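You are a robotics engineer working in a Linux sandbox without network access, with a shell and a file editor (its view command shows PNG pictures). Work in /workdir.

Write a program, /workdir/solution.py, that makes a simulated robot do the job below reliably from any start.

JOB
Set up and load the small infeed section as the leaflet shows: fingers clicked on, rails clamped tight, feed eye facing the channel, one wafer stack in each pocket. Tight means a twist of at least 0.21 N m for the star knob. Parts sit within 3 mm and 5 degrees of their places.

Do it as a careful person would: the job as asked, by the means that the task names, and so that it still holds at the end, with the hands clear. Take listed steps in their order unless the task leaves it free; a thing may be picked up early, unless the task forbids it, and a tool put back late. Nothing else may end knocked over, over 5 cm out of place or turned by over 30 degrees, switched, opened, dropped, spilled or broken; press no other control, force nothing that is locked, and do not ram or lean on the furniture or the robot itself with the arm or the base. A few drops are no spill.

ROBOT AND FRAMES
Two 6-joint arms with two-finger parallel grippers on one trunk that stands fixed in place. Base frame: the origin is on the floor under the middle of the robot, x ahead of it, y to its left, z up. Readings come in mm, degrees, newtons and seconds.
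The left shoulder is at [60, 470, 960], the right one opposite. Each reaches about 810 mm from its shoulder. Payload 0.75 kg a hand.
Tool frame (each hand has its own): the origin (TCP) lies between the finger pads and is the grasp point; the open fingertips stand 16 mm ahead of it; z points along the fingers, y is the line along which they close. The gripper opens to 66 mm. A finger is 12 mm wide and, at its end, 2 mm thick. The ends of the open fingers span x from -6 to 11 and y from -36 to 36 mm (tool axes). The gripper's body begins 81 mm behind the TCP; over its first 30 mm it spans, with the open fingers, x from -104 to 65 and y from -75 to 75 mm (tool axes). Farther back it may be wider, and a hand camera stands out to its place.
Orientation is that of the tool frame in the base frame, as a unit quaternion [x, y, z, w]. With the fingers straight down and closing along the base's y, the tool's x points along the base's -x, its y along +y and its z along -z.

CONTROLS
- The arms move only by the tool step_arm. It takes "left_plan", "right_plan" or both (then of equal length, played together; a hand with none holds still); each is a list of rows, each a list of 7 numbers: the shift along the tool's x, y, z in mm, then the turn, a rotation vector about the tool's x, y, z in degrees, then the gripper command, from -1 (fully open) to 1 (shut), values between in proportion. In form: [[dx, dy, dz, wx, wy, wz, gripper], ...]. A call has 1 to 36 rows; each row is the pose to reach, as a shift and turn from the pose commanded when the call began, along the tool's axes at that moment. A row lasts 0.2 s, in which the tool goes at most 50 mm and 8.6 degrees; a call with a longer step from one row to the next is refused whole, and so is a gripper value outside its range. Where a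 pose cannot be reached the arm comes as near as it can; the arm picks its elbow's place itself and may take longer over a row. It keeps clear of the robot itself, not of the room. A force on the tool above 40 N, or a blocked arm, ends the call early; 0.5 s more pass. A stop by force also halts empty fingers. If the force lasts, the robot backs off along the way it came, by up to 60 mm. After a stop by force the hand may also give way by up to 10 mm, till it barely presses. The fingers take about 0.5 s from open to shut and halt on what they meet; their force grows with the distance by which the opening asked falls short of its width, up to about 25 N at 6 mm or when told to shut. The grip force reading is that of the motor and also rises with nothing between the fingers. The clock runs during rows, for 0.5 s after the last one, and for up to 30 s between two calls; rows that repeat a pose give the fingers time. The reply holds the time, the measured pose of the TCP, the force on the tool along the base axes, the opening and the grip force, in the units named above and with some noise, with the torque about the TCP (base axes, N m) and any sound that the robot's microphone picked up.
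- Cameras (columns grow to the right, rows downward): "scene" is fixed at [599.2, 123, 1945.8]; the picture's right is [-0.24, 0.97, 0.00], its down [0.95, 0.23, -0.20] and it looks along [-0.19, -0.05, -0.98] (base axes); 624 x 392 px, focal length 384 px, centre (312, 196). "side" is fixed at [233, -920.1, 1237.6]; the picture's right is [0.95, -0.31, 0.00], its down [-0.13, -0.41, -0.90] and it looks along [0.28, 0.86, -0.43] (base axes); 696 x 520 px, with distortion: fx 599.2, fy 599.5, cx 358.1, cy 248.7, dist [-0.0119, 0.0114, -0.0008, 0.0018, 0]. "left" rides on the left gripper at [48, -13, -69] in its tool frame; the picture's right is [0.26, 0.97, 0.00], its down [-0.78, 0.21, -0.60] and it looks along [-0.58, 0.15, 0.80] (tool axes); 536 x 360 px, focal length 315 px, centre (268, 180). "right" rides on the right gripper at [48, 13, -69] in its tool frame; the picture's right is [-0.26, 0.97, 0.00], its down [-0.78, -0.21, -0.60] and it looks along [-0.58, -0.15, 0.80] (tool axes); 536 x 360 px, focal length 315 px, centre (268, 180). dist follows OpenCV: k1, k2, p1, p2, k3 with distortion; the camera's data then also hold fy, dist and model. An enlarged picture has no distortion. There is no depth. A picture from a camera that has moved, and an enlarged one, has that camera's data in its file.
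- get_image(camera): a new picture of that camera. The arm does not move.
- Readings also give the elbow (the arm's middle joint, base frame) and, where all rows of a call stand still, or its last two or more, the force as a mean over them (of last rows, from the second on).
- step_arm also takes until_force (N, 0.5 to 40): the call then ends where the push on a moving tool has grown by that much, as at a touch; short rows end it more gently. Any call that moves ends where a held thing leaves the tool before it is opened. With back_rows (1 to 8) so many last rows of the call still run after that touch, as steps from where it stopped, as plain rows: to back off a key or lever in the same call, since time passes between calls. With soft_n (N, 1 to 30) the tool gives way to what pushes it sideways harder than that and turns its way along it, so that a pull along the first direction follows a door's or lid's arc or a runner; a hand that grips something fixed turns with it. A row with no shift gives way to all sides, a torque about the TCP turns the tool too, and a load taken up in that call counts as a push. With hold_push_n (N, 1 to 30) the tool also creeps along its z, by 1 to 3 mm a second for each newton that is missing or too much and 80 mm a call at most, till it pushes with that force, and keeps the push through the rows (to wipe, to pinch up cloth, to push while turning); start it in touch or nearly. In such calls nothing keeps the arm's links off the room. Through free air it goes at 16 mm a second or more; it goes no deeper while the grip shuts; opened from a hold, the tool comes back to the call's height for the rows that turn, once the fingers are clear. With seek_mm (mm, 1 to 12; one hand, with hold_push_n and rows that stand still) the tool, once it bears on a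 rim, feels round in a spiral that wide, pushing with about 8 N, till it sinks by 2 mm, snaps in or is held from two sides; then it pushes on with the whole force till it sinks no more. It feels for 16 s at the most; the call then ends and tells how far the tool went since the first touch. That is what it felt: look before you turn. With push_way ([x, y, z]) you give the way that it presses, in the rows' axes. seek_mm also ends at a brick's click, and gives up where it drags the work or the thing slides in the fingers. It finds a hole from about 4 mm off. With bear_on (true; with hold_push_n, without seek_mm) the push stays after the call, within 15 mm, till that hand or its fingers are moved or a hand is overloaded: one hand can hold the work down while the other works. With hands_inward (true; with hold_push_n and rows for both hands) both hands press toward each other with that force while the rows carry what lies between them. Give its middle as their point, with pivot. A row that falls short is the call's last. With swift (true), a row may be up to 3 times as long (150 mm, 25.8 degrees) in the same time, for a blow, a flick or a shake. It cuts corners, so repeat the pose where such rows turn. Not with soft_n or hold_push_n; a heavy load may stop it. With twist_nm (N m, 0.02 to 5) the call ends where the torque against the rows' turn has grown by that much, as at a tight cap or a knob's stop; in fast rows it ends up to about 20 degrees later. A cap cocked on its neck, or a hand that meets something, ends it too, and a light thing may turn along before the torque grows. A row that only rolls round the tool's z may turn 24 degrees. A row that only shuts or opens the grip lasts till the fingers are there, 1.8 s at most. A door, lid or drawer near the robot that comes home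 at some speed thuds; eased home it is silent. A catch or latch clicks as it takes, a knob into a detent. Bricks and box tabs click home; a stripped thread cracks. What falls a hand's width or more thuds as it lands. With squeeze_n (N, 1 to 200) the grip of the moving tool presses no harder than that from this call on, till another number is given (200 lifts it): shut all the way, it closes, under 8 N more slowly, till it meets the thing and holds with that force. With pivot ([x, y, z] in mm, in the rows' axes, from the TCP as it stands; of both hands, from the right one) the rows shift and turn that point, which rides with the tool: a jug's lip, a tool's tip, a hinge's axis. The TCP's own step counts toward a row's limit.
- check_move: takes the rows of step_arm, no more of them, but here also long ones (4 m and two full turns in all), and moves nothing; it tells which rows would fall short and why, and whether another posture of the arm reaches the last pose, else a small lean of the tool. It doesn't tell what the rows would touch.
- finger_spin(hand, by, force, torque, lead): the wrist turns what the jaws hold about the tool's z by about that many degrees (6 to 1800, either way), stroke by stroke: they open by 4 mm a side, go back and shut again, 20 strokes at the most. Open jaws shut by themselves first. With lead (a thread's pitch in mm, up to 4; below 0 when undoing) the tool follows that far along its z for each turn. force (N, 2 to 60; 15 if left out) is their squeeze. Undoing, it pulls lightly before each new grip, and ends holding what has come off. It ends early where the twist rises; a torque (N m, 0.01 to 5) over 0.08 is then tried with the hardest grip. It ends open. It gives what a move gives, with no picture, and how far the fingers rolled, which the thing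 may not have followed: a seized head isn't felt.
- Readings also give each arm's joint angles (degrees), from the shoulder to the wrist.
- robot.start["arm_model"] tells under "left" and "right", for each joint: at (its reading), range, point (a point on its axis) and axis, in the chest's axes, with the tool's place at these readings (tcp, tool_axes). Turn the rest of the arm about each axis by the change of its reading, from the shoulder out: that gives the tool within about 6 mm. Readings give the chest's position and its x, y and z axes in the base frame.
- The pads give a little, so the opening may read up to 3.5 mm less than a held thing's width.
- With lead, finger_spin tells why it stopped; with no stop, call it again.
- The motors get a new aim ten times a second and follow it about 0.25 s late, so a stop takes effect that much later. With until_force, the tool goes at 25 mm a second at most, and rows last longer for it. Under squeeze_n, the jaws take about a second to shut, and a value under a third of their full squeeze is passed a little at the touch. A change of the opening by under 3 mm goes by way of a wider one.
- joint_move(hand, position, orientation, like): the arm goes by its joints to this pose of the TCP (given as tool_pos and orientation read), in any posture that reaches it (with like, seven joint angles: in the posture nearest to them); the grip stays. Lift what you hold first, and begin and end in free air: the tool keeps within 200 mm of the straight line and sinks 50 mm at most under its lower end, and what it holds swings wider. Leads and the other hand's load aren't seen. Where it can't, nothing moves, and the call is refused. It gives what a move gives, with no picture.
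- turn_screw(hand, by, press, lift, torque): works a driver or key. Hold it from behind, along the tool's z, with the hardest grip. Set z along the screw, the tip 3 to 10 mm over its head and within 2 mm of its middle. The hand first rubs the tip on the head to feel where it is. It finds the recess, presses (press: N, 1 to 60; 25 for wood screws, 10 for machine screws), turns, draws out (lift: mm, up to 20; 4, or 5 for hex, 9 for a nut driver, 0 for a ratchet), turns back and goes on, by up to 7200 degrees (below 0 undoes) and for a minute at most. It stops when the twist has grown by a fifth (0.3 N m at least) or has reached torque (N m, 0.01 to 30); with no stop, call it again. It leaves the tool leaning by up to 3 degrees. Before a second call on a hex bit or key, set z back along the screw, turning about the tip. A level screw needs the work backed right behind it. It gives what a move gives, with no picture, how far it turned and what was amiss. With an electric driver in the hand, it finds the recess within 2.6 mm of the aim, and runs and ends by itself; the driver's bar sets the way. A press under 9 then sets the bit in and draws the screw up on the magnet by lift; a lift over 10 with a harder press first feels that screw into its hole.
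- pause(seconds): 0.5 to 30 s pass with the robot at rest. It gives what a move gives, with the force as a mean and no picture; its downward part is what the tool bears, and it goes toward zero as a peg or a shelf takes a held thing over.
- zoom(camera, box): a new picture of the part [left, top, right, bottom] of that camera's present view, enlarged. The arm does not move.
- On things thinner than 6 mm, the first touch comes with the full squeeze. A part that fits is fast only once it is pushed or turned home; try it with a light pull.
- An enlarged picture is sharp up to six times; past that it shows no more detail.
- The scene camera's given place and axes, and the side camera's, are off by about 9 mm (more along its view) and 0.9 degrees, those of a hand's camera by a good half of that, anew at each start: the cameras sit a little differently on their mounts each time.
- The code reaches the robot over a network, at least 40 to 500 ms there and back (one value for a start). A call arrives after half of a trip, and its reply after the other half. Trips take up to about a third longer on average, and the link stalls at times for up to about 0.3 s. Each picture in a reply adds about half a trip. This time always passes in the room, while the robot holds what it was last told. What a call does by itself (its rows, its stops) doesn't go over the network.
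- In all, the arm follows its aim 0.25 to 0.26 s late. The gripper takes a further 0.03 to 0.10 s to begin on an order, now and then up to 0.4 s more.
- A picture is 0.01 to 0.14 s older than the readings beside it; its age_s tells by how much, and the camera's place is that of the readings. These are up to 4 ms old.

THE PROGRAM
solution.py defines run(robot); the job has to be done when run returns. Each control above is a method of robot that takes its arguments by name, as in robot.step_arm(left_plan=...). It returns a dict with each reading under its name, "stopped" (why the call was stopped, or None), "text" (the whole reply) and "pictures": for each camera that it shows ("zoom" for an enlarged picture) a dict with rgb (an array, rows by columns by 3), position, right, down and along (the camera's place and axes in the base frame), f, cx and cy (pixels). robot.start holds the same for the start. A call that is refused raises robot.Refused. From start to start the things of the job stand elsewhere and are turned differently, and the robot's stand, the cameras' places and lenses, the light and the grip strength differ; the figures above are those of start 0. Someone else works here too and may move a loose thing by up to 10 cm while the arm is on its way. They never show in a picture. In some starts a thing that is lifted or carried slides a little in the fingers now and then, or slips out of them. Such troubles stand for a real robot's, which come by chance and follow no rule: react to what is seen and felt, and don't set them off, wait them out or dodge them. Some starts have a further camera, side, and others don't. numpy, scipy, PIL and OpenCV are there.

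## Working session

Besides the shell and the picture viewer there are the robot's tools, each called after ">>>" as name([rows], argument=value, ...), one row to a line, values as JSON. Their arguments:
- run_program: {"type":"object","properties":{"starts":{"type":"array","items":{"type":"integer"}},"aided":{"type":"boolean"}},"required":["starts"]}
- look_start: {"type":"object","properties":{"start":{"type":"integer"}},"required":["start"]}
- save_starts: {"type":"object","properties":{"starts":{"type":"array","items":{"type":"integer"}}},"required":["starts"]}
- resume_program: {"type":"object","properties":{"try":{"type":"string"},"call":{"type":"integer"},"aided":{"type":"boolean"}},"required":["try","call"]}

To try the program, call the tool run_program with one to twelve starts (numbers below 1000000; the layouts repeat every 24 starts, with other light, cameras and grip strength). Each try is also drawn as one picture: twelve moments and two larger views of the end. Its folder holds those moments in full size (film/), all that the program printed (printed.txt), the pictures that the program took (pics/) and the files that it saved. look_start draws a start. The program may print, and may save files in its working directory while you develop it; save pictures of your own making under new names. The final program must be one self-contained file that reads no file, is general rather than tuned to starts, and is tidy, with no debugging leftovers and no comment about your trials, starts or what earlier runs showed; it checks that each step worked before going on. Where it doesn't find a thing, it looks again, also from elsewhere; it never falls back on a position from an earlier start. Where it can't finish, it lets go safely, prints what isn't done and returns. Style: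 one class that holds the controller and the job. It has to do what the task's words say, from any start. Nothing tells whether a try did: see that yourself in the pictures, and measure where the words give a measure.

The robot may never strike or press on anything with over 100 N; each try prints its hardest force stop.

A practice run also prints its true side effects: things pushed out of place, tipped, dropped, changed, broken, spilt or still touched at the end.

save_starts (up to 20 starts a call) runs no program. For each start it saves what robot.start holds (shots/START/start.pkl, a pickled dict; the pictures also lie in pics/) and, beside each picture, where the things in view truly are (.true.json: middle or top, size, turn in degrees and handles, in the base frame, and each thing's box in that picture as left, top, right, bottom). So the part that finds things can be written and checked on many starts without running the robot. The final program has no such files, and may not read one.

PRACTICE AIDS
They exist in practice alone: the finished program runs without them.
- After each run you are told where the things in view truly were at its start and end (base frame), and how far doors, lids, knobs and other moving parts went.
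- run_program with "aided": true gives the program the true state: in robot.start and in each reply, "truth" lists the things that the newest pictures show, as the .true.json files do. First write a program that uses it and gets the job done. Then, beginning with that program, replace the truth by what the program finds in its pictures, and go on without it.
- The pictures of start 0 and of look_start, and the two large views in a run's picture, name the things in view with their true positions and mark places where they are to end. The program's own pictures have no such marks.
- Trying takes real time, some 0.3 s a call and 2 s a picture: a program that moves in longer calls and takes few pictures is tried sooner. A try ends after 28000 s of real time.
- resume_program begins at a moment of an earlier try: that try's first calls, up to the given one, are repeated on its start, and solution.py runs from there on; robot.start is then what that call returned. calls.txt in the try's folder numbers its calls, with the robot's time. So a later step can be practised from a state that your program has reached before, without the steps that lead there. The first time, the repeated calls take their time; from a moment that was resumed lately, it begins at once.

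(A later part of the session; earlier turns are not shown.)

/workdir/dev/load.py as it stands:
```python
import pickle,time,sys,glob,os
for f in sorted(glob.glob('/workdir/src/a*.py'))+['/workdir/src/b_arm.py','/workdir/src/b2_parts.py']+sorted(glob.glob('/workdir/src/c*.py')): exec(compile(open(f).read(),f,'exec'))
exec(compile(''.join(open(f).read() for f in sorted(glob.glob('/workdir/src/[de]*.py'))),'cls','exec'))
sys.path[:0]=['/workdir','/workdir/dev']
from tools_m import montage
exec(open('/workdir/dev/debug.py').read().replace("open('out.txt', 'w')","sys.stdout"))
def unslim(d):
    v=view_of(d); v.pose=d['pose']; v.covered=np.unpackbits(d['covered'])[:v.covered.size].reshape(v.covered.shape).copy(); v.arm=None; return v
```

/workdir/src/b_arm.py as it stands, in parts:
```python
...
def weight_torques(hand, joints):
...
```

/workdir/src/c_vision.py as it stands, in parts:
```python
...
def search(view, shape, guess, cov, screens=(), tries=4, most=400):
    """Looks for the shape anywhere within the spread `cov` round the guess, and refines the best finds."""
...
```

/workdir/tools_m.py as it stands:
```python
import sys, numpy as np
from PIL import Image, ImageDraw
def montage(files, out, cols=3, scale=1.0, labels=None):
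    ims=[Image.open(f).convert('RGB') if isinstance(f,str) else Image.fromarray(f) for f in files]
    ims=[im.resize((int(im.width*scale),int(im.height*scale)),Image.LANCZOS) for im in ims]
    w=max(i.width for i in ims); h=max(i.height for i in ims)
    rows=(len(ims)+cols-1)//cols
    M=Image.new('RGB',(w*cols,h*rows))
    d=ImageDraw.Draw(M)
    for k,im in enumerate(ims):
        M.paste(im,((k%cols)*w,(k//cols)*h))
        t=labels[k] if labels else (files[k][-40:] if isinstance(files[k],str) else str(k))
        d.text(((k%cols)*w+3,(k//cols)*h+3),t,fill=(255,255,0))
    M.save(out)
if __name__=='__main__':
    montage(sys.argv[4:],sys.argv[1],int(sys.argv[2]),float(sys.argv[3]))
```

```bash
cd /workdir; cat > dev/t22.py <<'E'
exec(open('/workdir/dev/load.py').read())
for k in (0,1,12,15):
    D=pickle.load(open(f'runs/018_start{k}/data.pkl','rb')); print('==',k); 
    for e in D['errors']: print(e)
    txt=open(f'runs/018_start{k}/out.txt').read()
    for d in D['data']:
        if d['what']=='wide': print('\n ',d['hand'][0],d['joints'].round(),weight_torques(d['hand'],d['joints'])[1:],end=' ')
        else:
            m=re.search(r'v%03d.*TRUE d \[([^]]*)\]'%d['n'],txt)
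            if m: print(np.array(m[1].split(),float)[:2].round().astype(int),end='')
    print()
E
python dev/t22.py
```

```text
== 0
[ 0.45  0.45 -0.58 -2.07  1.04  3.05  0.   -0.01  0.    0.14 -0.08  0.01 -0.04 -0.23  0.62  0.1   0.06 -0.12  4.49 -4.3   2.59  0.28 -0.01  0.18]
[ 0.7   0.22 -0.09 -0.79 -1.23 -2.62  0.    0.01 -0.   -0.21 -0.13  0.   -0.41 -0.05 -0.4   0.04  0.07 -0.1   2.08  1.11 -1.63 -0.1  -0.01 -0.32]

  r [30. 19. 80.  8. 90. 48.] [ 6.83  3.85 -0.02 -0.03 -0.  ] [1 3][4 2][3 2][2 4][1 4]
  l [27. 17. 82.  3. 90. 33.] [ 6.69  3.85  0.02 -0.02 -0.  ] [-1  2][-2  3][-1  2][-1  5][0 5][-2  6]
  l [ 40.  23.  72.  -5.  92. -45.] [ 7.32  3.91 -0.02 -0.    0.  ] [2 3][1 4]
  l [  3.  35.  52.  -5.  99. -46.] [ 8.34  3.91 -0.02 -0.    0.  ] [-1  3]
== 1
[-0.04  0.14 -0.31 -0.17  0.39  3.6   0.   -0.01 -0.01  0.16 -0.07  0.01 -0.01 -0.08  0.68  0.03  0.07 -0.14 -5.79  2.    2.71  0.09 -0.23  0.02]
[-0.31  0.07 -0.18  0.94  0.42 -0.69  0.    0.   -0.03 -0.03  0.02 -0.01 -0.07 -0.05  0.45  0.07 -0.05 -0.03  4.18 -0.93  3.58 -0.05 -0.04  0.22]

  r [ 32.  -2. 107.   6.  82.  46.] [ 4.58  3.79  0.   -0.01 -0.  ] [-1  0][0 2][0 0][3 1]
  r [64. 33. 55. -7. 99. -9.] [ 8.24  3.94  0.08  0.02 -0.01] [1 1][0 0][0 1][0 0][1 0][0 0][0 0][0 0]
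  l [ 13. -11. 117.   1.  84.  -1.] [ 3.56  3.76 -0.01 -0.01  0.  ] 
  l [ 39.  43.  43. -14. 115.  -9.] [ 8.8   3.75  0.15 -0.15 -0.02] 
== 12
[ 1.33 -0.07  0.44 -3.87  0.44  1.21  0.    0.02  0.02 -0.15  0.18  0.01 -0.42  0.07  0.45  0.08  0.19 -0.05 -1.69  1.05  7.41  0.16 -0.13 -0.05]
[ 0.7   0.16  0.01 -1.55  1.6  -1.72  0.    0.01  0.03 -0.09 -0.15  0.05 -0.37  0.27 -0.23  0.16  0.2  -0.07  2.82 -1.08  3.14  0.28  0.02 -0.07]

  r [ 16.  23.  76.   4. 103.  38.] [ 7.09  3.67  0.02 -0.19 -0.02] [-6 -2][-7  1][-6  1][-6  0][-8  1]
  r [67. 45. 39.  0. 78. 37.] [9.41 4.2  0.06 0.3  0.02] [-9  2][-8  3][-10   3][-8  4][-8  2][-8  3][-7  4]
  r [47. 28. 64.  9. 93. 48.] [ 7.77  3.93 -0.03  0.02  0.  ] [-8  0]
  r [13. 29. 63.  3. 96. 38.] [ 7.86  3.91  0.04 -0.01 -0.01] [-6  1]
  l [ 21.  -1. 104.  11.  83.  10.] [ 4.75  3.85 -0.11  0.03  0.02] [-6  2][-6  2]
== 15
[ 0.47  0.4  -0.46  1.15 -1.57  0.45  0.   -0.01 -0.02  0.03  0.03 -0.    0.04 -0.47  0.26 -0.2  -0.02 -0.02  2.78 -5.84 16.01  0.07  0.22  0.3 ]
[-0.89  0.1  -0.04 -0.46  2.06 -1.21  0.    0.    0.   -0.11  0.01  0.01 -0.06 -0.11  0.03 -0.05  0.11 -0.05  3.64  1.06 -1.04  0.11  0.14 -0.12]

  r [ 38.   2. 102.   8.  80.  46.] [ 5.09  3.81 -0.01  0.02  0.  ] [ 0 -5][-9 -2][-6 -4][-6 -6][-6 -7][ -8 -11][ -6 -10]
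  r [ 66.  46.  34.  -6. 105. -10.] [ 9.14  3.9   0.06  0.04 -0.01] [ 6 -4][ 7 -4][ 7 -7][ 7 -7][ 7 -7]
  l [  7. -12. 115.  -0.  89.   4.] [ 3.43  3.78  0.01 -0.04 -0.  ] [10 -9][ 10 -11]
  l [  16.   31.   58.  -12.   82. -104.] [ 8.11  4.    0.04  0.08 -0.01] [ 2 -9]
  l [  47.   37.   47.  -12.   87. -104.] [ 8.6   3.98  0.04  0.08 -0.01] [ 1 -4]
```

```bash
cd /workdir && ls -la . src dev && wc -l src/*
```

```text
.:
total 132
drwxr-xr-x 10 agent agent  4096 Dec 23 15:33 .
drwxr-xr-x 22 root  root   4096 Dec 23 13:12 ..
drwxr-xr-x  2 agent agent  4096 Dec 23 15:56 dev
-rwxr-xr-x  1 agent agent   284 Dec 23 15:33 mk.sh
drwxr-xr-x  3 agent agent  4096 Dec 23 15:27 old
drwxr-xr-x  2 agent agent  4096 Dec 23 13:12 pics
drwxr-xr-x 29 agent agent  4096 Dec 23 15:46 runs
drwxr-xr-x 22 agent agent  4096 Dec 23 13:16 shots
-rwxr-xr-x  1 agent agent   316 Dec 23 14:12 show.sh
-rw-r--r--  1 agent agent 74725 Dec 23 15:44 solution.py
drwxr-xr-x  2 agent agent  4096 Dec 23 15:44 src
drwxr-xr-x  3 agent agent  4096 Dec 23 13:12 start0
drwxr-xr-x  2 agent agent  4096 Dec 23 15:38 tmp
-rw-r--r--  1 agent agent   811 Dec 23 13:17 tools_m.py

dev:
total 152
drwxr-xr-x  2 agent agent 4096 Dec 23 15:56 .
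drwxr-xr-x 10 agent agent 4096 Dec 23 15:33 ..
-rw-r--r--  1 agent agent 2011 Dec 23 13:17 base0.py
-rw-r--r--  1 agent agent 2456 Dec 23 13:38 bed0.py
-rw-r--r--  1 agent agent 2402 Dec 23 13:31 bundle.py
-rw-r--r--  1 agent agent 2032 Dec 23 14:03 bundle2.py
-rw-r--r--  1 agent agent 3418 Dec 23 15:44 debug.py
-rw-r--r--  1 agent agent 2533 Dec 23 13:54 e1.py
-rw-r--r--  1 agent agent 2493 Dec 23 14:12 e2.py
-rw-r--r--  1 agent agent 4484 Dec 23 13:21 kin.py
-rw-r--r--  1 agent agent  634 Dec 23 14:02 load.py
-rw-r--r--  1 agent agent 2346 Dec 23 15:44 log.py
-rw-r--r--  1 agent agent  600 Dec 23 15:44 r.py
-rw-r--r--  1 agent agent 2629 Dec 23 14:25 r_rails.py
-rw-r--r--  1 agent agent 1052 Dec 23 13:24 rough.py
-rw-r--r--  1 agent agent 1276 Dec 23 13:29 t1.py
-rw-r--r--  1 agent agent 1699 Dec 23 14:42 t10.py
-rw-r--r--  1 agent agent  855 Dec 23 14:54 t11.py
-rw-r--r--  1 agent agent 1403 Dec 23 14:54 t12.py
-rw-r--r--  1 agent agent  840 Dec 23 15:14 t13.py
-rw-r--r--  1 agent agent  877 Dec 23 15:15 t14.py
-rw-r--r--  1 agent agent  920 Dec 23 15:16 t15.py
-rw-r--r--  1 agent agent 1782 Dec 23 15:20 t16.py
-rw-r--r--  1 agent agent  369 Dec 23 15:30 t17.py
-rw-r--r--  1 agent agent 1506 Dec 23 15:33 t18.py
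-rw-r--r--  1 agent agent  679 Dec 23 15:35 t19.py
-rw-r--r--  1 agent agent  835 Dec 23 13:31 t2.py
-rw-r--r--  1 agent agent 1847 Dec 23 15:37 t20.py
-rw-r--r--  1 agent agent  638 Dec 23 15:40 t21.py
-rw-r--r--  1 agent agent  552 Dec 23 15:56 t22.py
-rw-r--r--  1 agent agent 2906 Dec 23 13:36 t3.py
-rw-r--r--  1 agent agent 1177 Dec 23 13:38 t4.py
-rw-r--r--  1 agent agent 2368 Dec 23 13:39 t5.py
-rw-r--r--  1 agent agent  844 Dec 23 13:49 t6.py
-rw-r--r--  1 agent agent  728 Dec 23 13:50 t7.py
-rw-r--r--  1 agent agent  377 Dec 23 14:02 t8.py
-rw-r--r--  1 agent agent 1762 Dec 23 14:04 t9.py

src:
total 96
drwxr-xr-x  2 agent agent  4096 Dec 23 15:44 .
drwxr-xr-x 10 agent agent  4096 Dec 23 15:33 ..
-rw-r--r--  1 agent agent  5813 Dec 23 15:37 a_geometry.py
-rw-r--r--  1 agent agent  6825 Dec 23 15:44 b2_parts.py
-rw-r--r--  1 agent agent  5577 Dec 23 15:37 b_arm.py
-rw-r--r--  1 agent agent 10838 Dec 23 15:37 c_vision.py
-rw-r--r--  1 agent agent  8744 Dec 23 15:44 cc_finding.py
-rw-r--r--  1 agent agent  4162 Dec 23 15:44 cd_planning.py
-rw-r--r--  1 agent agent 15937 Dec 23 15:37 d_control.py
-rw-r--r--  1 agent agent 10421 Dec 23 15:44 e1_survey.py
-rw-r--r--  1 agent agent    44 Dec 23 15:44 e2_handling.py
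  169 src/a_geometry.py
  112 src/b2_parts.py
  107 src/b_arm.py
  188 src/c_vision.py
  162 src/cc_finding.py
   82 src/cd_planning.py
  292 src/d_control.py
  182 src/e1_survey.py
    2 src/e2_handling.py
 1296 total
```

```bash
cd /workdir && cat src/a_geometry.py src/b_arm.py
```

```text
"""Sets up and loads the small infeed section with two soft arms and their hand cameras.

Lengths are in mm and angles in degrees. A pose is a 4 x 4 matrix; a small change of a pose is a
6-vector (shift, rotation vector) in that pose's own axes.
"""
import copy
import itertools
import re
from types import SimpleNamespace

import cv2
import numpy as np
from scipy.spatial import ConvexHull
from scipy.spatial.transform import Rotation

RAD = np.pi / 180
UP = np.array([0.0, 0.0, 1.0])


# ---------------------------------------------------------------------------- poses

def unit(v):
    return v / np.maximum(np.linalg.norm(v, axis=-1, keepdims=True), 1e-9)


def wrap(angle, period=360.0):
    return (angle + period / 2) % period - period / 2


def shift(x=0.0, y=0.0, z=0.0):
    pose = np.eye(4)
    pose[:3, 3] = x, y, z
    return pose


def turn(axis, angle):
    i, j = {"x": (1, 2), "y": (2, 0), "z": (0, 1)}[axis]
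    pose = np.eye(4)
    pose[i, i] = pose[j, j] = np.cos(angle * RAD)
    pose[j, i] = np.sin(angle * RAD)
    pose[i, j] = -pose[j, i]
    return pose


def pose_of(position, axes):
    pose = shift(*position)
    pose[:3, :3] = axes[:3, :3]
    return pose


def inverse(pose):
    return pose_of(-pose[:3, :3].T @ pose[:3, 3], pose.T)


def apply(pose, points):
    return np.asarray(points, float) @ pose[:3, :3].T + pose[:3, 3]


def nudge(change):
    """The pose that a 6-vector stands for."""
    change = np.asarray(change, float)
    return pose_of(change[:3], cv2.Rodrigues(change[3:] * RAD)[0])


def between(start, end):
    """The 6-vector that leads from one pose to another."""
    step = inverse(start) @ end
    return np.r_[step[:3, 3], Rotation.from_matrix(step[:3, :3]).as_rotvec() / RAD]


def adjoint(pose):
    """Maps a small change in the axes of `pose` to the same change in its parent's axes."""
    matrix = np.zeros((6, 6))
    matrix[:3, :3] = matrix[3:, 3:] = pose[:3, :3]
    matrix[:3, 3:] = np.cross(pose[:3, 3], pose[:3, :3].T).T * RAD
    return matrix


def spread(mm, degrees, about=None):
    """Covariance of a pose; `about` is the frame, seen from that pose, in which it is given."""
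    cov = np.diag(np.r_[np.broadcast_to(mm, 3), np.broadcast_to(degrees, 3)] ** 2.0)
    return cov if about is None else adjoint(about) @ cov @ adjoint(about).T


def heading(vector):
    return np.arctan2(vector[1], vector[0]) / RAD


def angle_between(a, b):
    return np.arccos(np.clip(unit(a) @ unit(b), -1, 1)) / RAD


def is_near(pose, others):
    return any(np.linalg.norm(between(pose, other)) < 60 for other in others)


def nearest(poses, pose):
    """That one of the poses which is turned most like this one."""
    return max(poses, key=lambda other: (other[:3, :3] * pose[:3, :3]).sum())


# ---------------------------------------------------------------------------- shapes

def box(x, y, z):
    """Corners of a box; each side is a (low, high) pair or a half length."""
    spans = [(-side, side) if np.isscalar(side) else side for side in (x, y, z)]
    return np.array(list(itertools.product(*spans)), float)


def ring(radius, z, centre=(0, 0), count=24):
    angles = np.arange(count) * 2 * np.pi / count
    return np.c_[centre[0] + radius * np.cos(angles), centre[1] + radius * np.sin(angles), np.full(count, z)]


def drum(radius, low, high, centre=(0, 0), count=24):
    return np.r_[ring(radius, low, centre, count), ring(radius, high, centre, count)]


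def solid(corners, bevel=0.0, creases=True, drawn=True, rough=0.2):
    """A convex body, true to about `rough` mm.

    An edge is a row: both ends, both faces' normals, its bevel, and 1 if it shows as a crease.
    """
    hull = ConvexHull(corners)
    edges = []
    for face, others in enumerate(hull.neighbors if drawn else []):
        for corner, other in enumerate(others):
            normals = hull.equations[[face, other], :3]
            fold = angle_between(*normals)
            if other > face and fold > 1:
                ends = corners[np.delete(hull.simplices[face], corner)]
                edges.append(np.r_[ends.ravel(), normals.ravel(), bevel, creases and fold > 40])
    return SimpleNamespace(edges=np.reshape(edges, (-1, 14)), corners=[corners], rough=rough,
                           planes=[np.unique(hull.equations.round(5), axis=0)])


def outline(points, normal, closed=True):
    """A line that shows on a face with this normal."""
    pairs = zip(points, np.roll(points, -1, 0) if closed else points[1:])
    edges = np.array([np.r_[a, b, normal, normal, 0, 1] for a, b in pairs])
    return SimpleNamespace(edges=edges, corners=[], planes=[], rough=0.2)


def rectangle(x, y, z):
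    return box(x, y, (z, z))[[0, 2, 6, 4]]


def joined(*shapes):
    return SimpleNamespace(edges=np.concatenate([s.edges for s in shapes]), rough=max(s.rough for s in shapes),
                           corners=[c for s in shapes for c in s.corners],
                           planes=[p for s in shapes for p in s.planes])


def placed(shape, pose):
    edges, axes = shape.edges.copy(), pose[:3, :3]
    edges[:, :12] = (edges[:, :12].reshape(-1, 3) @ axes.T).reshape(-1, 12)
    edges[:, :6] += np.tile(pose[:3, 3], 2)
    return SimpleNamespace(edges=edges, corners=[apply(pose, c) for c in shape.corners], rough=shape.rough,
                           planes=[p @ inverse(pose) for p in shape.planes])


def skin(bodies, step):
    """Points about `step` apart along the edges of convex bodies, given by their corners."""
    edges = np.concatenate([solid(corners).edges for corners in bodies])
    points = np.concatenate([edges[:, :3], edges[:, 3:6], *(
        np.linspace(e[:3], e[3:6], int(np.linalg.norm(e[3:6] - e[:3]) / step) + 2) for e in edges)])
    return points[np.unique(np.rint(points / (0.35 * step)), axis=0, return_index=True)[1]]


# ---------------------------------------------------------------------------- the arms

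HANDS = {"left": -1, "right": 1}
JOINT_LIMITS = np.array([[-170, -98, 22, -168, 8, -158], [170, 66, 172, 168, 121, 158]])
JOINT_AXES = "zyyzyz"
LINKS = [shift(), shift(), shift(59.55, 0, 300), shift(z=300), shift(), shift(z=199.7)]
LINK_MASSES = [(0.0, (0, 0, 0)), (0.8, (10, 0, 200)), (0.32, (0, 0, 105)), (0.42, (0, 0, -50)), (0.12, (0, 0, 47)),
               (0.75, (-15, 0, -110))]
CAMERA_MOUNTS = {"left": nudge([47.9, -12.6, -69.4, -31.17, -23.99, 72.40]),
                 "right": nudge([47.6, 12.5, -70.1, -25.70, -33.37, 100.77])}
# Likely size of an arm's errors: its joints' zeros, their flex for each N m, the tool's pose, the camera's pose.
ERROR_SIZES = np.r_[1.2, 1.2, 1.2, 3, 3, 3, 0.01, 0.04, 0.1, 0.4, 0.5, 0.3, [1.2] * 3, [0.6] * 3, 3, 3, 6, [0.4] * 3]
PAD = np.array([3.0, 0.0, 8.0])  # the point between the jaws at which they hold best
GIVE = np.array([0.3, 0.27, 0.22, 2.0, 0.8, 2.0])  # degrees by which each joint yields to 1 N m


def shoulder(hand):
    return np.array([60.0, -470.0 * HANDS[hand], 960.0])


def link_frames(hand, joints):
    """The frame of each link; the last one is the tool's."""
    frames = [shift(*shoulder(hand))]
    for link, axis, angle in zip(LINKS, JOINT_AXES, joints):
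        frames.append(frames[-1] @ link @ turn(axis, angle * (HANDS[hand] if axis == "z" else 1)))
    return frames[1:]


def tool_pose(hand, joints):
    return link_frames(hand, joints)[-1]


def joints_for(hand, pose):
    """Joint angles, elbow up, for a tool pose or an array of them. Beyond reach, the arm points there stretched."""
    x, y, z = (pose[..., :3, 3] - LINKS[5][2, 3] * pose[..., :3, 2] - shoulder(hand)).T
    upper, fore, crank = np.linalg.norm(LINKS[2][:3, 3]), LINKS[3][2, 3], np.arctan2(*LINKS[2][[0, 2], 3])
    bend = np.arccos(np.clip((x * x + y * y + z * z - upper ** 2 - fore ** 2) / (2 * upper * fore), -1, 0.993))
    lean = np.arctan2(np.hypot(x, y), z) - np.arctan2(fore * np.sin(bend), upper + fore * np.cos(bend))
    swing, pitch = np.arctan2(y, x), lean + bend
    east, north, up = (pose[..., k, :3].T for k in range(3))
    out, side = np.cos(swing) * east + np.sin(swing) * north, np.cos(swing) * north - np.sin(swing) * east
    front, along = np.cos(pitch) * out - np.sin(pitch) * up, np.sin(pitch) * out + np.cos(pitch) * up
    return np.array([HANDS[hand] * swing, lean - crank, bend + crank, HANDS[hand] * np.arctan2(side[2], front[2]),
                     np.arccos(np.clip(along[2], -1, 1)), HANDS[hand] * np.arctan2(along[1], -along[0])]).T / RAD


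def joint_room(joints):
    """How far the joints are from their nearest limit."""
    return np.minimum(joints - JOINT_LIMITS[0], JOINT_LIMITS[1] - joints).min(-1)


def joint_lines(hand, frames):
    axes = [HANDS[hand] * frame[:3, 2] if axis == "z" else frame[:3, 1] for frame, axis in zip(frames, JOINT_AXES)]
    return np.array([frame[:3, 3] for frame in frames]), np.array(axes)


def joint_rates(hand, joints):
    """The tool's shift and turn, in base axes, for one degree of each joint."""
    frames = link_frames(hand, joints)
    origins, axes = joint_lines(hand, frames)
    return np.r_[np.cross(axes, frames[-1][:3, 3] - origins).T * RAD, axes.T]


def weight_torques(hand, joints):
    frames = link_frames(hand, joints)
    origins, axes = joint_lines(hand, frames)
    masses = np.array([mass for mass, _ in LINK_MASSES])[:, None]
    moments = masses * [apply(frame, middle) for frame, (_, middle) in zip(frames, LINK_MASSES)]
    levers = np.cumsum(moments[::-1], 0)[::-1] - np.cumsum(masses[::-1], 0)[::-1] * origins
    return (axes * np.cross(levers, -9.81e-3 * UP)).sum(1)


def dead_band(hand, joints):
    """A joint rests anywhere in a band round its command: the band's middle (the sag) and its half width."""
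    torques = weight_torques(hand, joints)
    return (torques * [0, 0.184, 0.1, 0.7, 0.33, 0],
            np.array([0.13, 0.5 + 0.085 * abs(torques[1]), 0.37, 0.17, 0.24, 0.17]))


def jaw_lines(opening):
    """The jaws' edges that the hand's own camera sees, in the tool frame."""
    lines = ([[-17, 4.25, -28], [-1.5, -0.05, 14.9], [8.2, 0.07, 15.15]], [[8.2, 1.8, 15.15], [16.95, 20.55, -28]],
             [[-7.1, 4.3, -28], [2, 1.85, -2.5], [7.1, 4.3, -28]])
    return joined(*(outline((np.array(line) + [0, opening / 2, 0]) * [1, side, 1], -UP, False)
                    for line in lines for side in (-1, 1)))


def jaw_bodies(opening):
    blade = np.r_[rectangle((-1.5, 8.2), (0, 1.8), 15.2), rectangle((-17, 18), (4.2, 20.6), -28),
                  rectangle((-29, 21), (7.3, 26), -60)]
    knuckle = drum(10, 5, 27, (17.5, -47), 12)[:, [0, 2, 1]]
    return [(body + [0, opening / 2, 0]) * [1, side, 1] for body in (blade, knuckle) for side in (-1, 1)]


def hand_points(hand, opening):
    """Points all over the hand, in the tool frame, for an opening or an array of them."""
    return (HAND + np.multiply.outer(np.asarray(opening) / 2, np.outer(JAW_SIDES, [0, 1, 0]))) * [1, HANDS[hand], 1]


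JAW = np.r_[skin(jaw_bodies(0)[1::2], 9), skin([np.r_[rectangle((-1.5, 8.2), (0, 1.8), 15.2),
                                                      rectangle((-7, 11.6), (1.5, 8.4), 0)]], 5)]
PALM = skin([box((-33, 30), 75, (-92, -72)), box((42, 66), (-3, 26), (-90, -66)), box((-35, 15), 17, (-140, -92)),
             box((-130, -70), 22, (-150, -100)), drum(35, -235, -140, count=8)], 12)
HAND = np.r_[JAW, JAW * [1, -1, 1], PALM]
JAW_SIDES = np.repeat([1, -1, 0], [len(JAW), len(JAW), len(PALM)])
```

```bash
cd /workdir && cat src/b2_parts.py src/cd_planning.py
```

```text
# ---------------------------------------------------------------------------- the bed and its parts

TABLE = 740.0
DECK = 45.6
PITCH = 78.0
STUDS = [(x, y) for x in (46.5, -46.5) for y in (156.0, -156.0)]
STUD_TOP = 73.6
THREAD = 1.25
POST = np.array([86.5, -39.1, 0.0])
PLATFORM = solid(box((-200, 180), 620, (800, 833)))
SHOULDERS = joined(*(solid(box(60, 60, (-130, 30)) + shoulder(hand)) for hand in HANDS))
FLIPS = [shift(), turn("x", 180), turn("y", 180), turn("z", 180)]
LENS = box((10.5, 10.5), 4.5, (2.5, 7.5))[:4]


def peg(x, y, low, high, taper):
    return np.r_[box(x, y, (low, high - 2 * taper)), rectangle(x - taper, y - taper, high)]


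def bed_shape():
    """The bed; its origin lies on the table under its middle, and the channel runs along y."""
    pieces = [solid(box(73, 254, (0, 29.7)), creases=False), solid(box(10.9, 14.8, (0, 63.4)) + POST),
              solid(peg(2.7, 4.95, 63.4, 71.7, 1.15) + POST)]
    pieces += [solid(drum(3.95, DECK - 2, STUD_TOP, stud, 16), creases=False) for stud in STUDS]
    for side in (-1, 1):
        pieces += [solid(box((8.5, 74.9), 259.9, (32.2, DECK)) * [side, 1, 1]),
                   solid(box(73, (252, 259.9), (0, 32.2)) * [1, side, 1])]
        pieces += [solid(box((70, 92.8), (197, 215), (0, 3.5)) * [side, end, 1], creases=False) for end in (-1, 1)]
    for y in PITCH * np.arange(-3, 4):
        pieces += [outline(rectangle(7.5, (y - 13, y + 13), 30.7), UP),
                   solid(peg(2.95, 2.95, 30.7, 38.6, 1.3) + [0, y, 0])]
    return joined(*pieces)


def knob_shape():
    angles = np.array([-1, -0.5, -0.25, 0, 0.25, 0.5, 1]) * np.pi / 7
    radii = np.array([12, 13.7, 14.7, 15.1, 14.7, 13.7, 12])
    lobe = np.r_[np.c_[radii * np.cos(angles), radii * np.sin(angles)], [[0, 0]]]
    lobe = solid(np.array([[*point, z] for point in lobe for z in (2, 13)]), creases=False)
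    lobe.edges = lobe.edges[np.minimum(lobe.edges[:, 0], lobe.edges[:, 3]) > 1]
    return joined(*(placed(lobe, turn("z", k * 360 / 7)) for k in range(7)), solid(drum(12.2, 2, 13), drawn=False),
                  solid(drum(9.15, -13, 3), creases=False))


def grip(at, yaw, tilt, width, cost=0.0, depth=8.0, askew=0.0):
    """A way to hold a part, in its frame: the pads meet at `at`, and the tool leans by `tilt` to point toward `yaw`."""
    pose = shift(*at) @ turn("z", yaw) @ turn("y", 180 - tilt) @ turn("x", askew) @ shift(-PAD[0], 0, -depth)
    return SimpleNamespace(pose=pose, width=width, cost=cost)


def eye_grips():
    """The eye is held by two faces, or across two corners where its post is only just within reach."""
    grips = []
    for yaw in (0, 90, 180, 270, *(side * 34 + back + off for side in (-1, 1) for back in (0, 180)
                                   for off in range(-15, 16, 3))):
        width = 18.8 * abs(np.sin(yaw * RAD)) + 27.4 * abs(np.cos(yaw * RAD))
        cost = 0 if yaw % 90 == 0 else 5 + 0.2 * abs(abs(wrap(yaw, 180)) - 34)
        tilts = (*range(-50, 50, 10), *range(50, 71, 3))
        grips += [grip((0, 0, height), yaw, tilt, width, cost + (depth > 8), depth)
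                  for tilt in tilts for height, depth in ((7, 8), (10, 10))]
    return grips + [grip((0, 0, 0), yaw, tilt, 19 if yaw % 180 else 27.4, 1)
                    for yaw in (0, 90, 180, 270) for tilt in (-135, -90, -45, 45, 90, 135, 180)]


def kind_of(name, shape, tint, places=(), grips=(), turns=FLIPS[:1], looks=None, rests=(), yaws=range(0, 180, 15),
            squeeze=200, face=None):
    """A kind of part. `turns` leave it the same, `looks` leave its outline so; `rests` are how it may lie if fallen."""
    corners = np.concatenate(shape.corners)
    rests = [shift(z=-apply(rest, corners)[:, 2].min()) @ rest for rest in (shift(), *rests)]
    return SimpleNamespace(name=name, shape=shape, face=face or shape, tint=tint, places=places, grips=grips, turns=np.array(turns),
                           looks=looks or turns, rests=rests, yaws=yaws, squeeze=squeeze, points=skin([corners], 8),
                           radius=float(np.linalg.norm(corners, axis=1).max()))


BED = bed_shape()
BED_BULK = joined(solid(box(74.9, 259.9, (0, DECK))), solid(box(10.9, 14.8, (0, 63.4)) + POST))
PARTS_ROOM = solid(box(2000, 2000, (0, TABLE + 52)))  # what the parts may fill as long as they aren't found
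LEAFLET_ROOM = solid(np.r_[rectangle((90, 400), 320, 0), rectangle((230, 400), 320, 265)])  # likewise, the leaflet
LEAFLET = kind_of("leaflet", placed(solid(box(1.5, 192, 140), rough=1.5), shift(z=14) @ turn("y", 29.3)), "pale",
                  yaws=range(-15, 16, 3))
FINGER = kind_of(
    "finger", joined(solid(box(12, 7.5, (-24.4, -12.4)), 0.5), solid(box(5, 7.5, (-12.4, 24.4)), 1.0)), "pale",
    places=[shift(0, PITCH * k, 55.1) @ turn("z", 90) for k in (0, -1, 1, -2, 2, -3, 3)],
    grips=[grip((0, 0, height), yaw, tilt, width, cost, depth) for yaw, width in ((0, 15), (90, 10))
           for tilt in range(-60, 66, 5) for height, depth, cost in ((12, 8, 0), (17, 8, 1), (12, 11.5, 2))],
    turns=FLIPS[::3], rests=[turn("x", 90), turn("x", -90), turn("y", 100.8), turn("y", -100.8)])
RAIL = kind_of(
    "rail", joined(solid(box(250, 20, 9)), *(outline(ring(4.8, 9, (x, 0)), UP) for x in (-156, 156))), "pale",
    places=[shift(x, 0, DECK + 9) @ turn("z", 90) for x in (46.5, -46.5)],
    grips=[grip((end * x, 0, 3.5), yaw, tilt, 40, 2 * abs(askew), askew=askew) for end in (-1, 1)
           for x in (195, 225, 242) for yaw in (0, 180) for tilt in range(-30, 61, 5) for askew in (-2.5, 0, 2.5)],
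    yaws=np.arange(78, 103, 1.5), face=solid(box(250, 20, (8.8, 9)), creases=False))
KNOB = kind_of(
    "knob", knob_shape(), "dark", places=[shift(*stud, DECK + 31) for stud in STUDS],
    grips=[grip((0, 0, 8), yaw, tilt, 29.5) for yaw in (90, 270)
           for tilt in (*range(-50, 61, 5), -150, -135, -120, -90, 90, 120, 135, 150, 180)],
    turns=[turn("z", k * 360 / 7) for k in range(7)], yaws=range(0, 50, 10),
    rests=[turn("y", 180), turn("y", -90), turn("y", -71.5), turn("z", 180) @ turn("y", -90),
           turn("z", 180) @ turn("y", -71.5)])
EYE = kind_of(
    "eye", solid(box(9.25, 13.7, 16.1), 1.0), "blue", places=[shift(*POST[:2], 79.5) @ turn("z", 180)],
    grips=eye_grips(), looks=FLIPS, rests=[turn("x", 90), turn("y", -90)])
STACK = kind_of(
    "stack", solid(drum(24, -25.7, 25.7)[:, [2, 0, 1]], creases=False, rough=0.6), "pale",
    places=[shift(0, PITCH * k, DECK + 22.6) @ turn("z", 90) for k in (0.5, -0.5, 1.5, -1.5, 2.5, -2.5)],
    grips=[grip((0, 0, 15), 90, 0, 52), grip((0, 0, 8), 90, 0, 52),
           *(grip((0, 0, 1), 0, tilt, 48.4, 1, 11) for tilt in range(-60, 61, 10))],
    turns=[flip @ turn("x", roll) for flip in FLIPS[::3] for roll in range(0, 360, 10)], rests=[turn("y", 90)],
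    looks=FLIPS[::3], squeeze=6)
KINDS = [FINGER, RAIL, KNOB, EYE, STACK]


# ---------------------------------------------------------------------------- room and reach

MAP_CORNER, MAP_SIZE = np.array([0, -760]), np.array([1050, 1520])
MARGINS = (0, 2, 3, 5, 8, 22)
MARGIN_COSTS = np.array([40, 8, 4, 2, 1, 0.5])
DETOUR_COST = 7.0  # of setting a part down to take it anew
HOPELESS = 150.0


def height_map(bodies):
    """The height of the highest of these bodies over each square millimetre; rows go with y."""
    heights = np.full(MAP_SIZE[::-1], TABLE, np.float32)
    for corners, planes in zip(bodies.corners, bodies.planes):
        cells = np.rint(corners[:, :2] - MAP_CORNER).astype(np.int32)
        low, high = np.clip([cells.min(0), cells.max(0) + 1], 0, MAP_SIZE)
        region = heights[low[1]:high[1], low[0]:high[0]]
        if region.size:
            inside = np.zeros(region.shape, np.uint8)
            cv2.fillConvexPoly(inside, cv2.convexHull((cells - low).astype(np.int32)), 1)
            x, y = (np.arange(low[k], high[k]) + MAP_CORNER[k] for k in (0, 1))
            top = np.min([-(a * x + b * y[:, None] + d) / c for a, b, c, d in planes if c > 0.1], axis=0)
            region[:] = np.maximum(region, inside * top)
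    return heights


def ground_of(bodies):
    """Height maps of the bodies, grown by each of the margins; only the widest also keeps off the table."""
    heights = height_map(joined(bodies, SHOULDERS))
    grown = [cv2.dilate(heights, np.ones((2 * margin + 1,) * 2, np.uint8)) for margin in MARGINS]
    return cv2.merge([layer + np.float32(0.7 * margin) * ((layer > TABLE) | (margin == MARGINS[-1]))
                      for layer, margin in zip(grown, MARGINS)])


def under(ground, points):
    cells = np.clip(np.rint(points[..., :2]) - MAP_CORNER, 0, MAP_SIZE - 1).astype(int)
    return ground[cells[..., 1], cells[..., 0]]


def lack(ground, points):
    """By how much these points would have to rise to keep each of the margins."""
    return (under(ground, points) - points[..., 2:]).max(-2)


def pose_costs(arm, ground, tools, openings):
    """How awkward each tool pose is, for want of reach or of room."""
    joints = joints_for(arm.name, tools @ inverse(nudge(arm.errors[12:18]))) - arm.errors[:6]
    room = joint_room(joints)
    costs = np.where(room > 0, 5 * ramp(room, 14, 0) ** 2 + 3 * (1 + tools[:, 2, 2]) ** 2, np.inf)
    costs += 0.6 * ((joints[:, [3, 5]] / 150) ** 2).sum(1)
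    able = np.flatnonzero(room > 0)
    points = hand_points(arm.name, np.broadcast_to(openings, len(tools))[able])
    short = lack(ground, points @ tools[able, :3, :3].transpose(0, 2, 1) + tools[able, None, :3, 3])
    costs[able] += ramp(short, 0, 3) @ MARGIN_COSTS + 15 * np.maximum(short[:, 0] - 3, 0)
    return costs


def holds(arm, ground, kind, pose):
    """For each grip, the cost and the tool pose of the arm's best way to hold a part that has this pose."""
    tools = (pose @ kind.turns)[:, None] @ np.array([g.pose for g in kind.grips])
    openings = np.broadcast_to([g.width + 6 for g in kind.grips], tools.shape[:2])
    slant = abs(tools[..., 2, 1])
    level = (slant < 0.2) & (tools[..., 2, 2] < -0.3)
    costs = np.full(level.shape, np.inf)
    costs[level] = pose_costs(arm, ground, tools[level], openings[level]) + 10 * slant[level]
    best = costs.argmin(0), np.arange(len(kind.grips))
    return costs[best] + [g.cost / 2 for g in kind.grips], tools[best]


def free_spots(ground, kind, spots, wish, count):
    """A few spots, out of those given and near the point `wish`, where a part can stand clear of all else."""
    heights = under(ground[..., 0], spots[:, None] + np.concatenate([ring(r, 0) for r in range(4, 70, 4)]))
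    heights = heights.reshape(len(spots), -1, 24) - spots[:, None, 2:]
    rings = int(np.linalg.norm(kind.points[:, :2], axis=1).max() + 8) // 4
    level = abs(heights[:, :rings]).max((1, 2)) < 1.5
    costs = np.linalg.norm((spots - wish)[:, :2], axis=1) + 200 * (heights > 15).mean((1, 2)) + spots[:, 2]
    chosen = []
    for spot in spots[level][np.argsort(costs[level])]:
        if len(chosen) < count and all(np.linalg.norm(spot - other) > 70 for other in chosen):
            chosen.append(spot)
    return chosen
```

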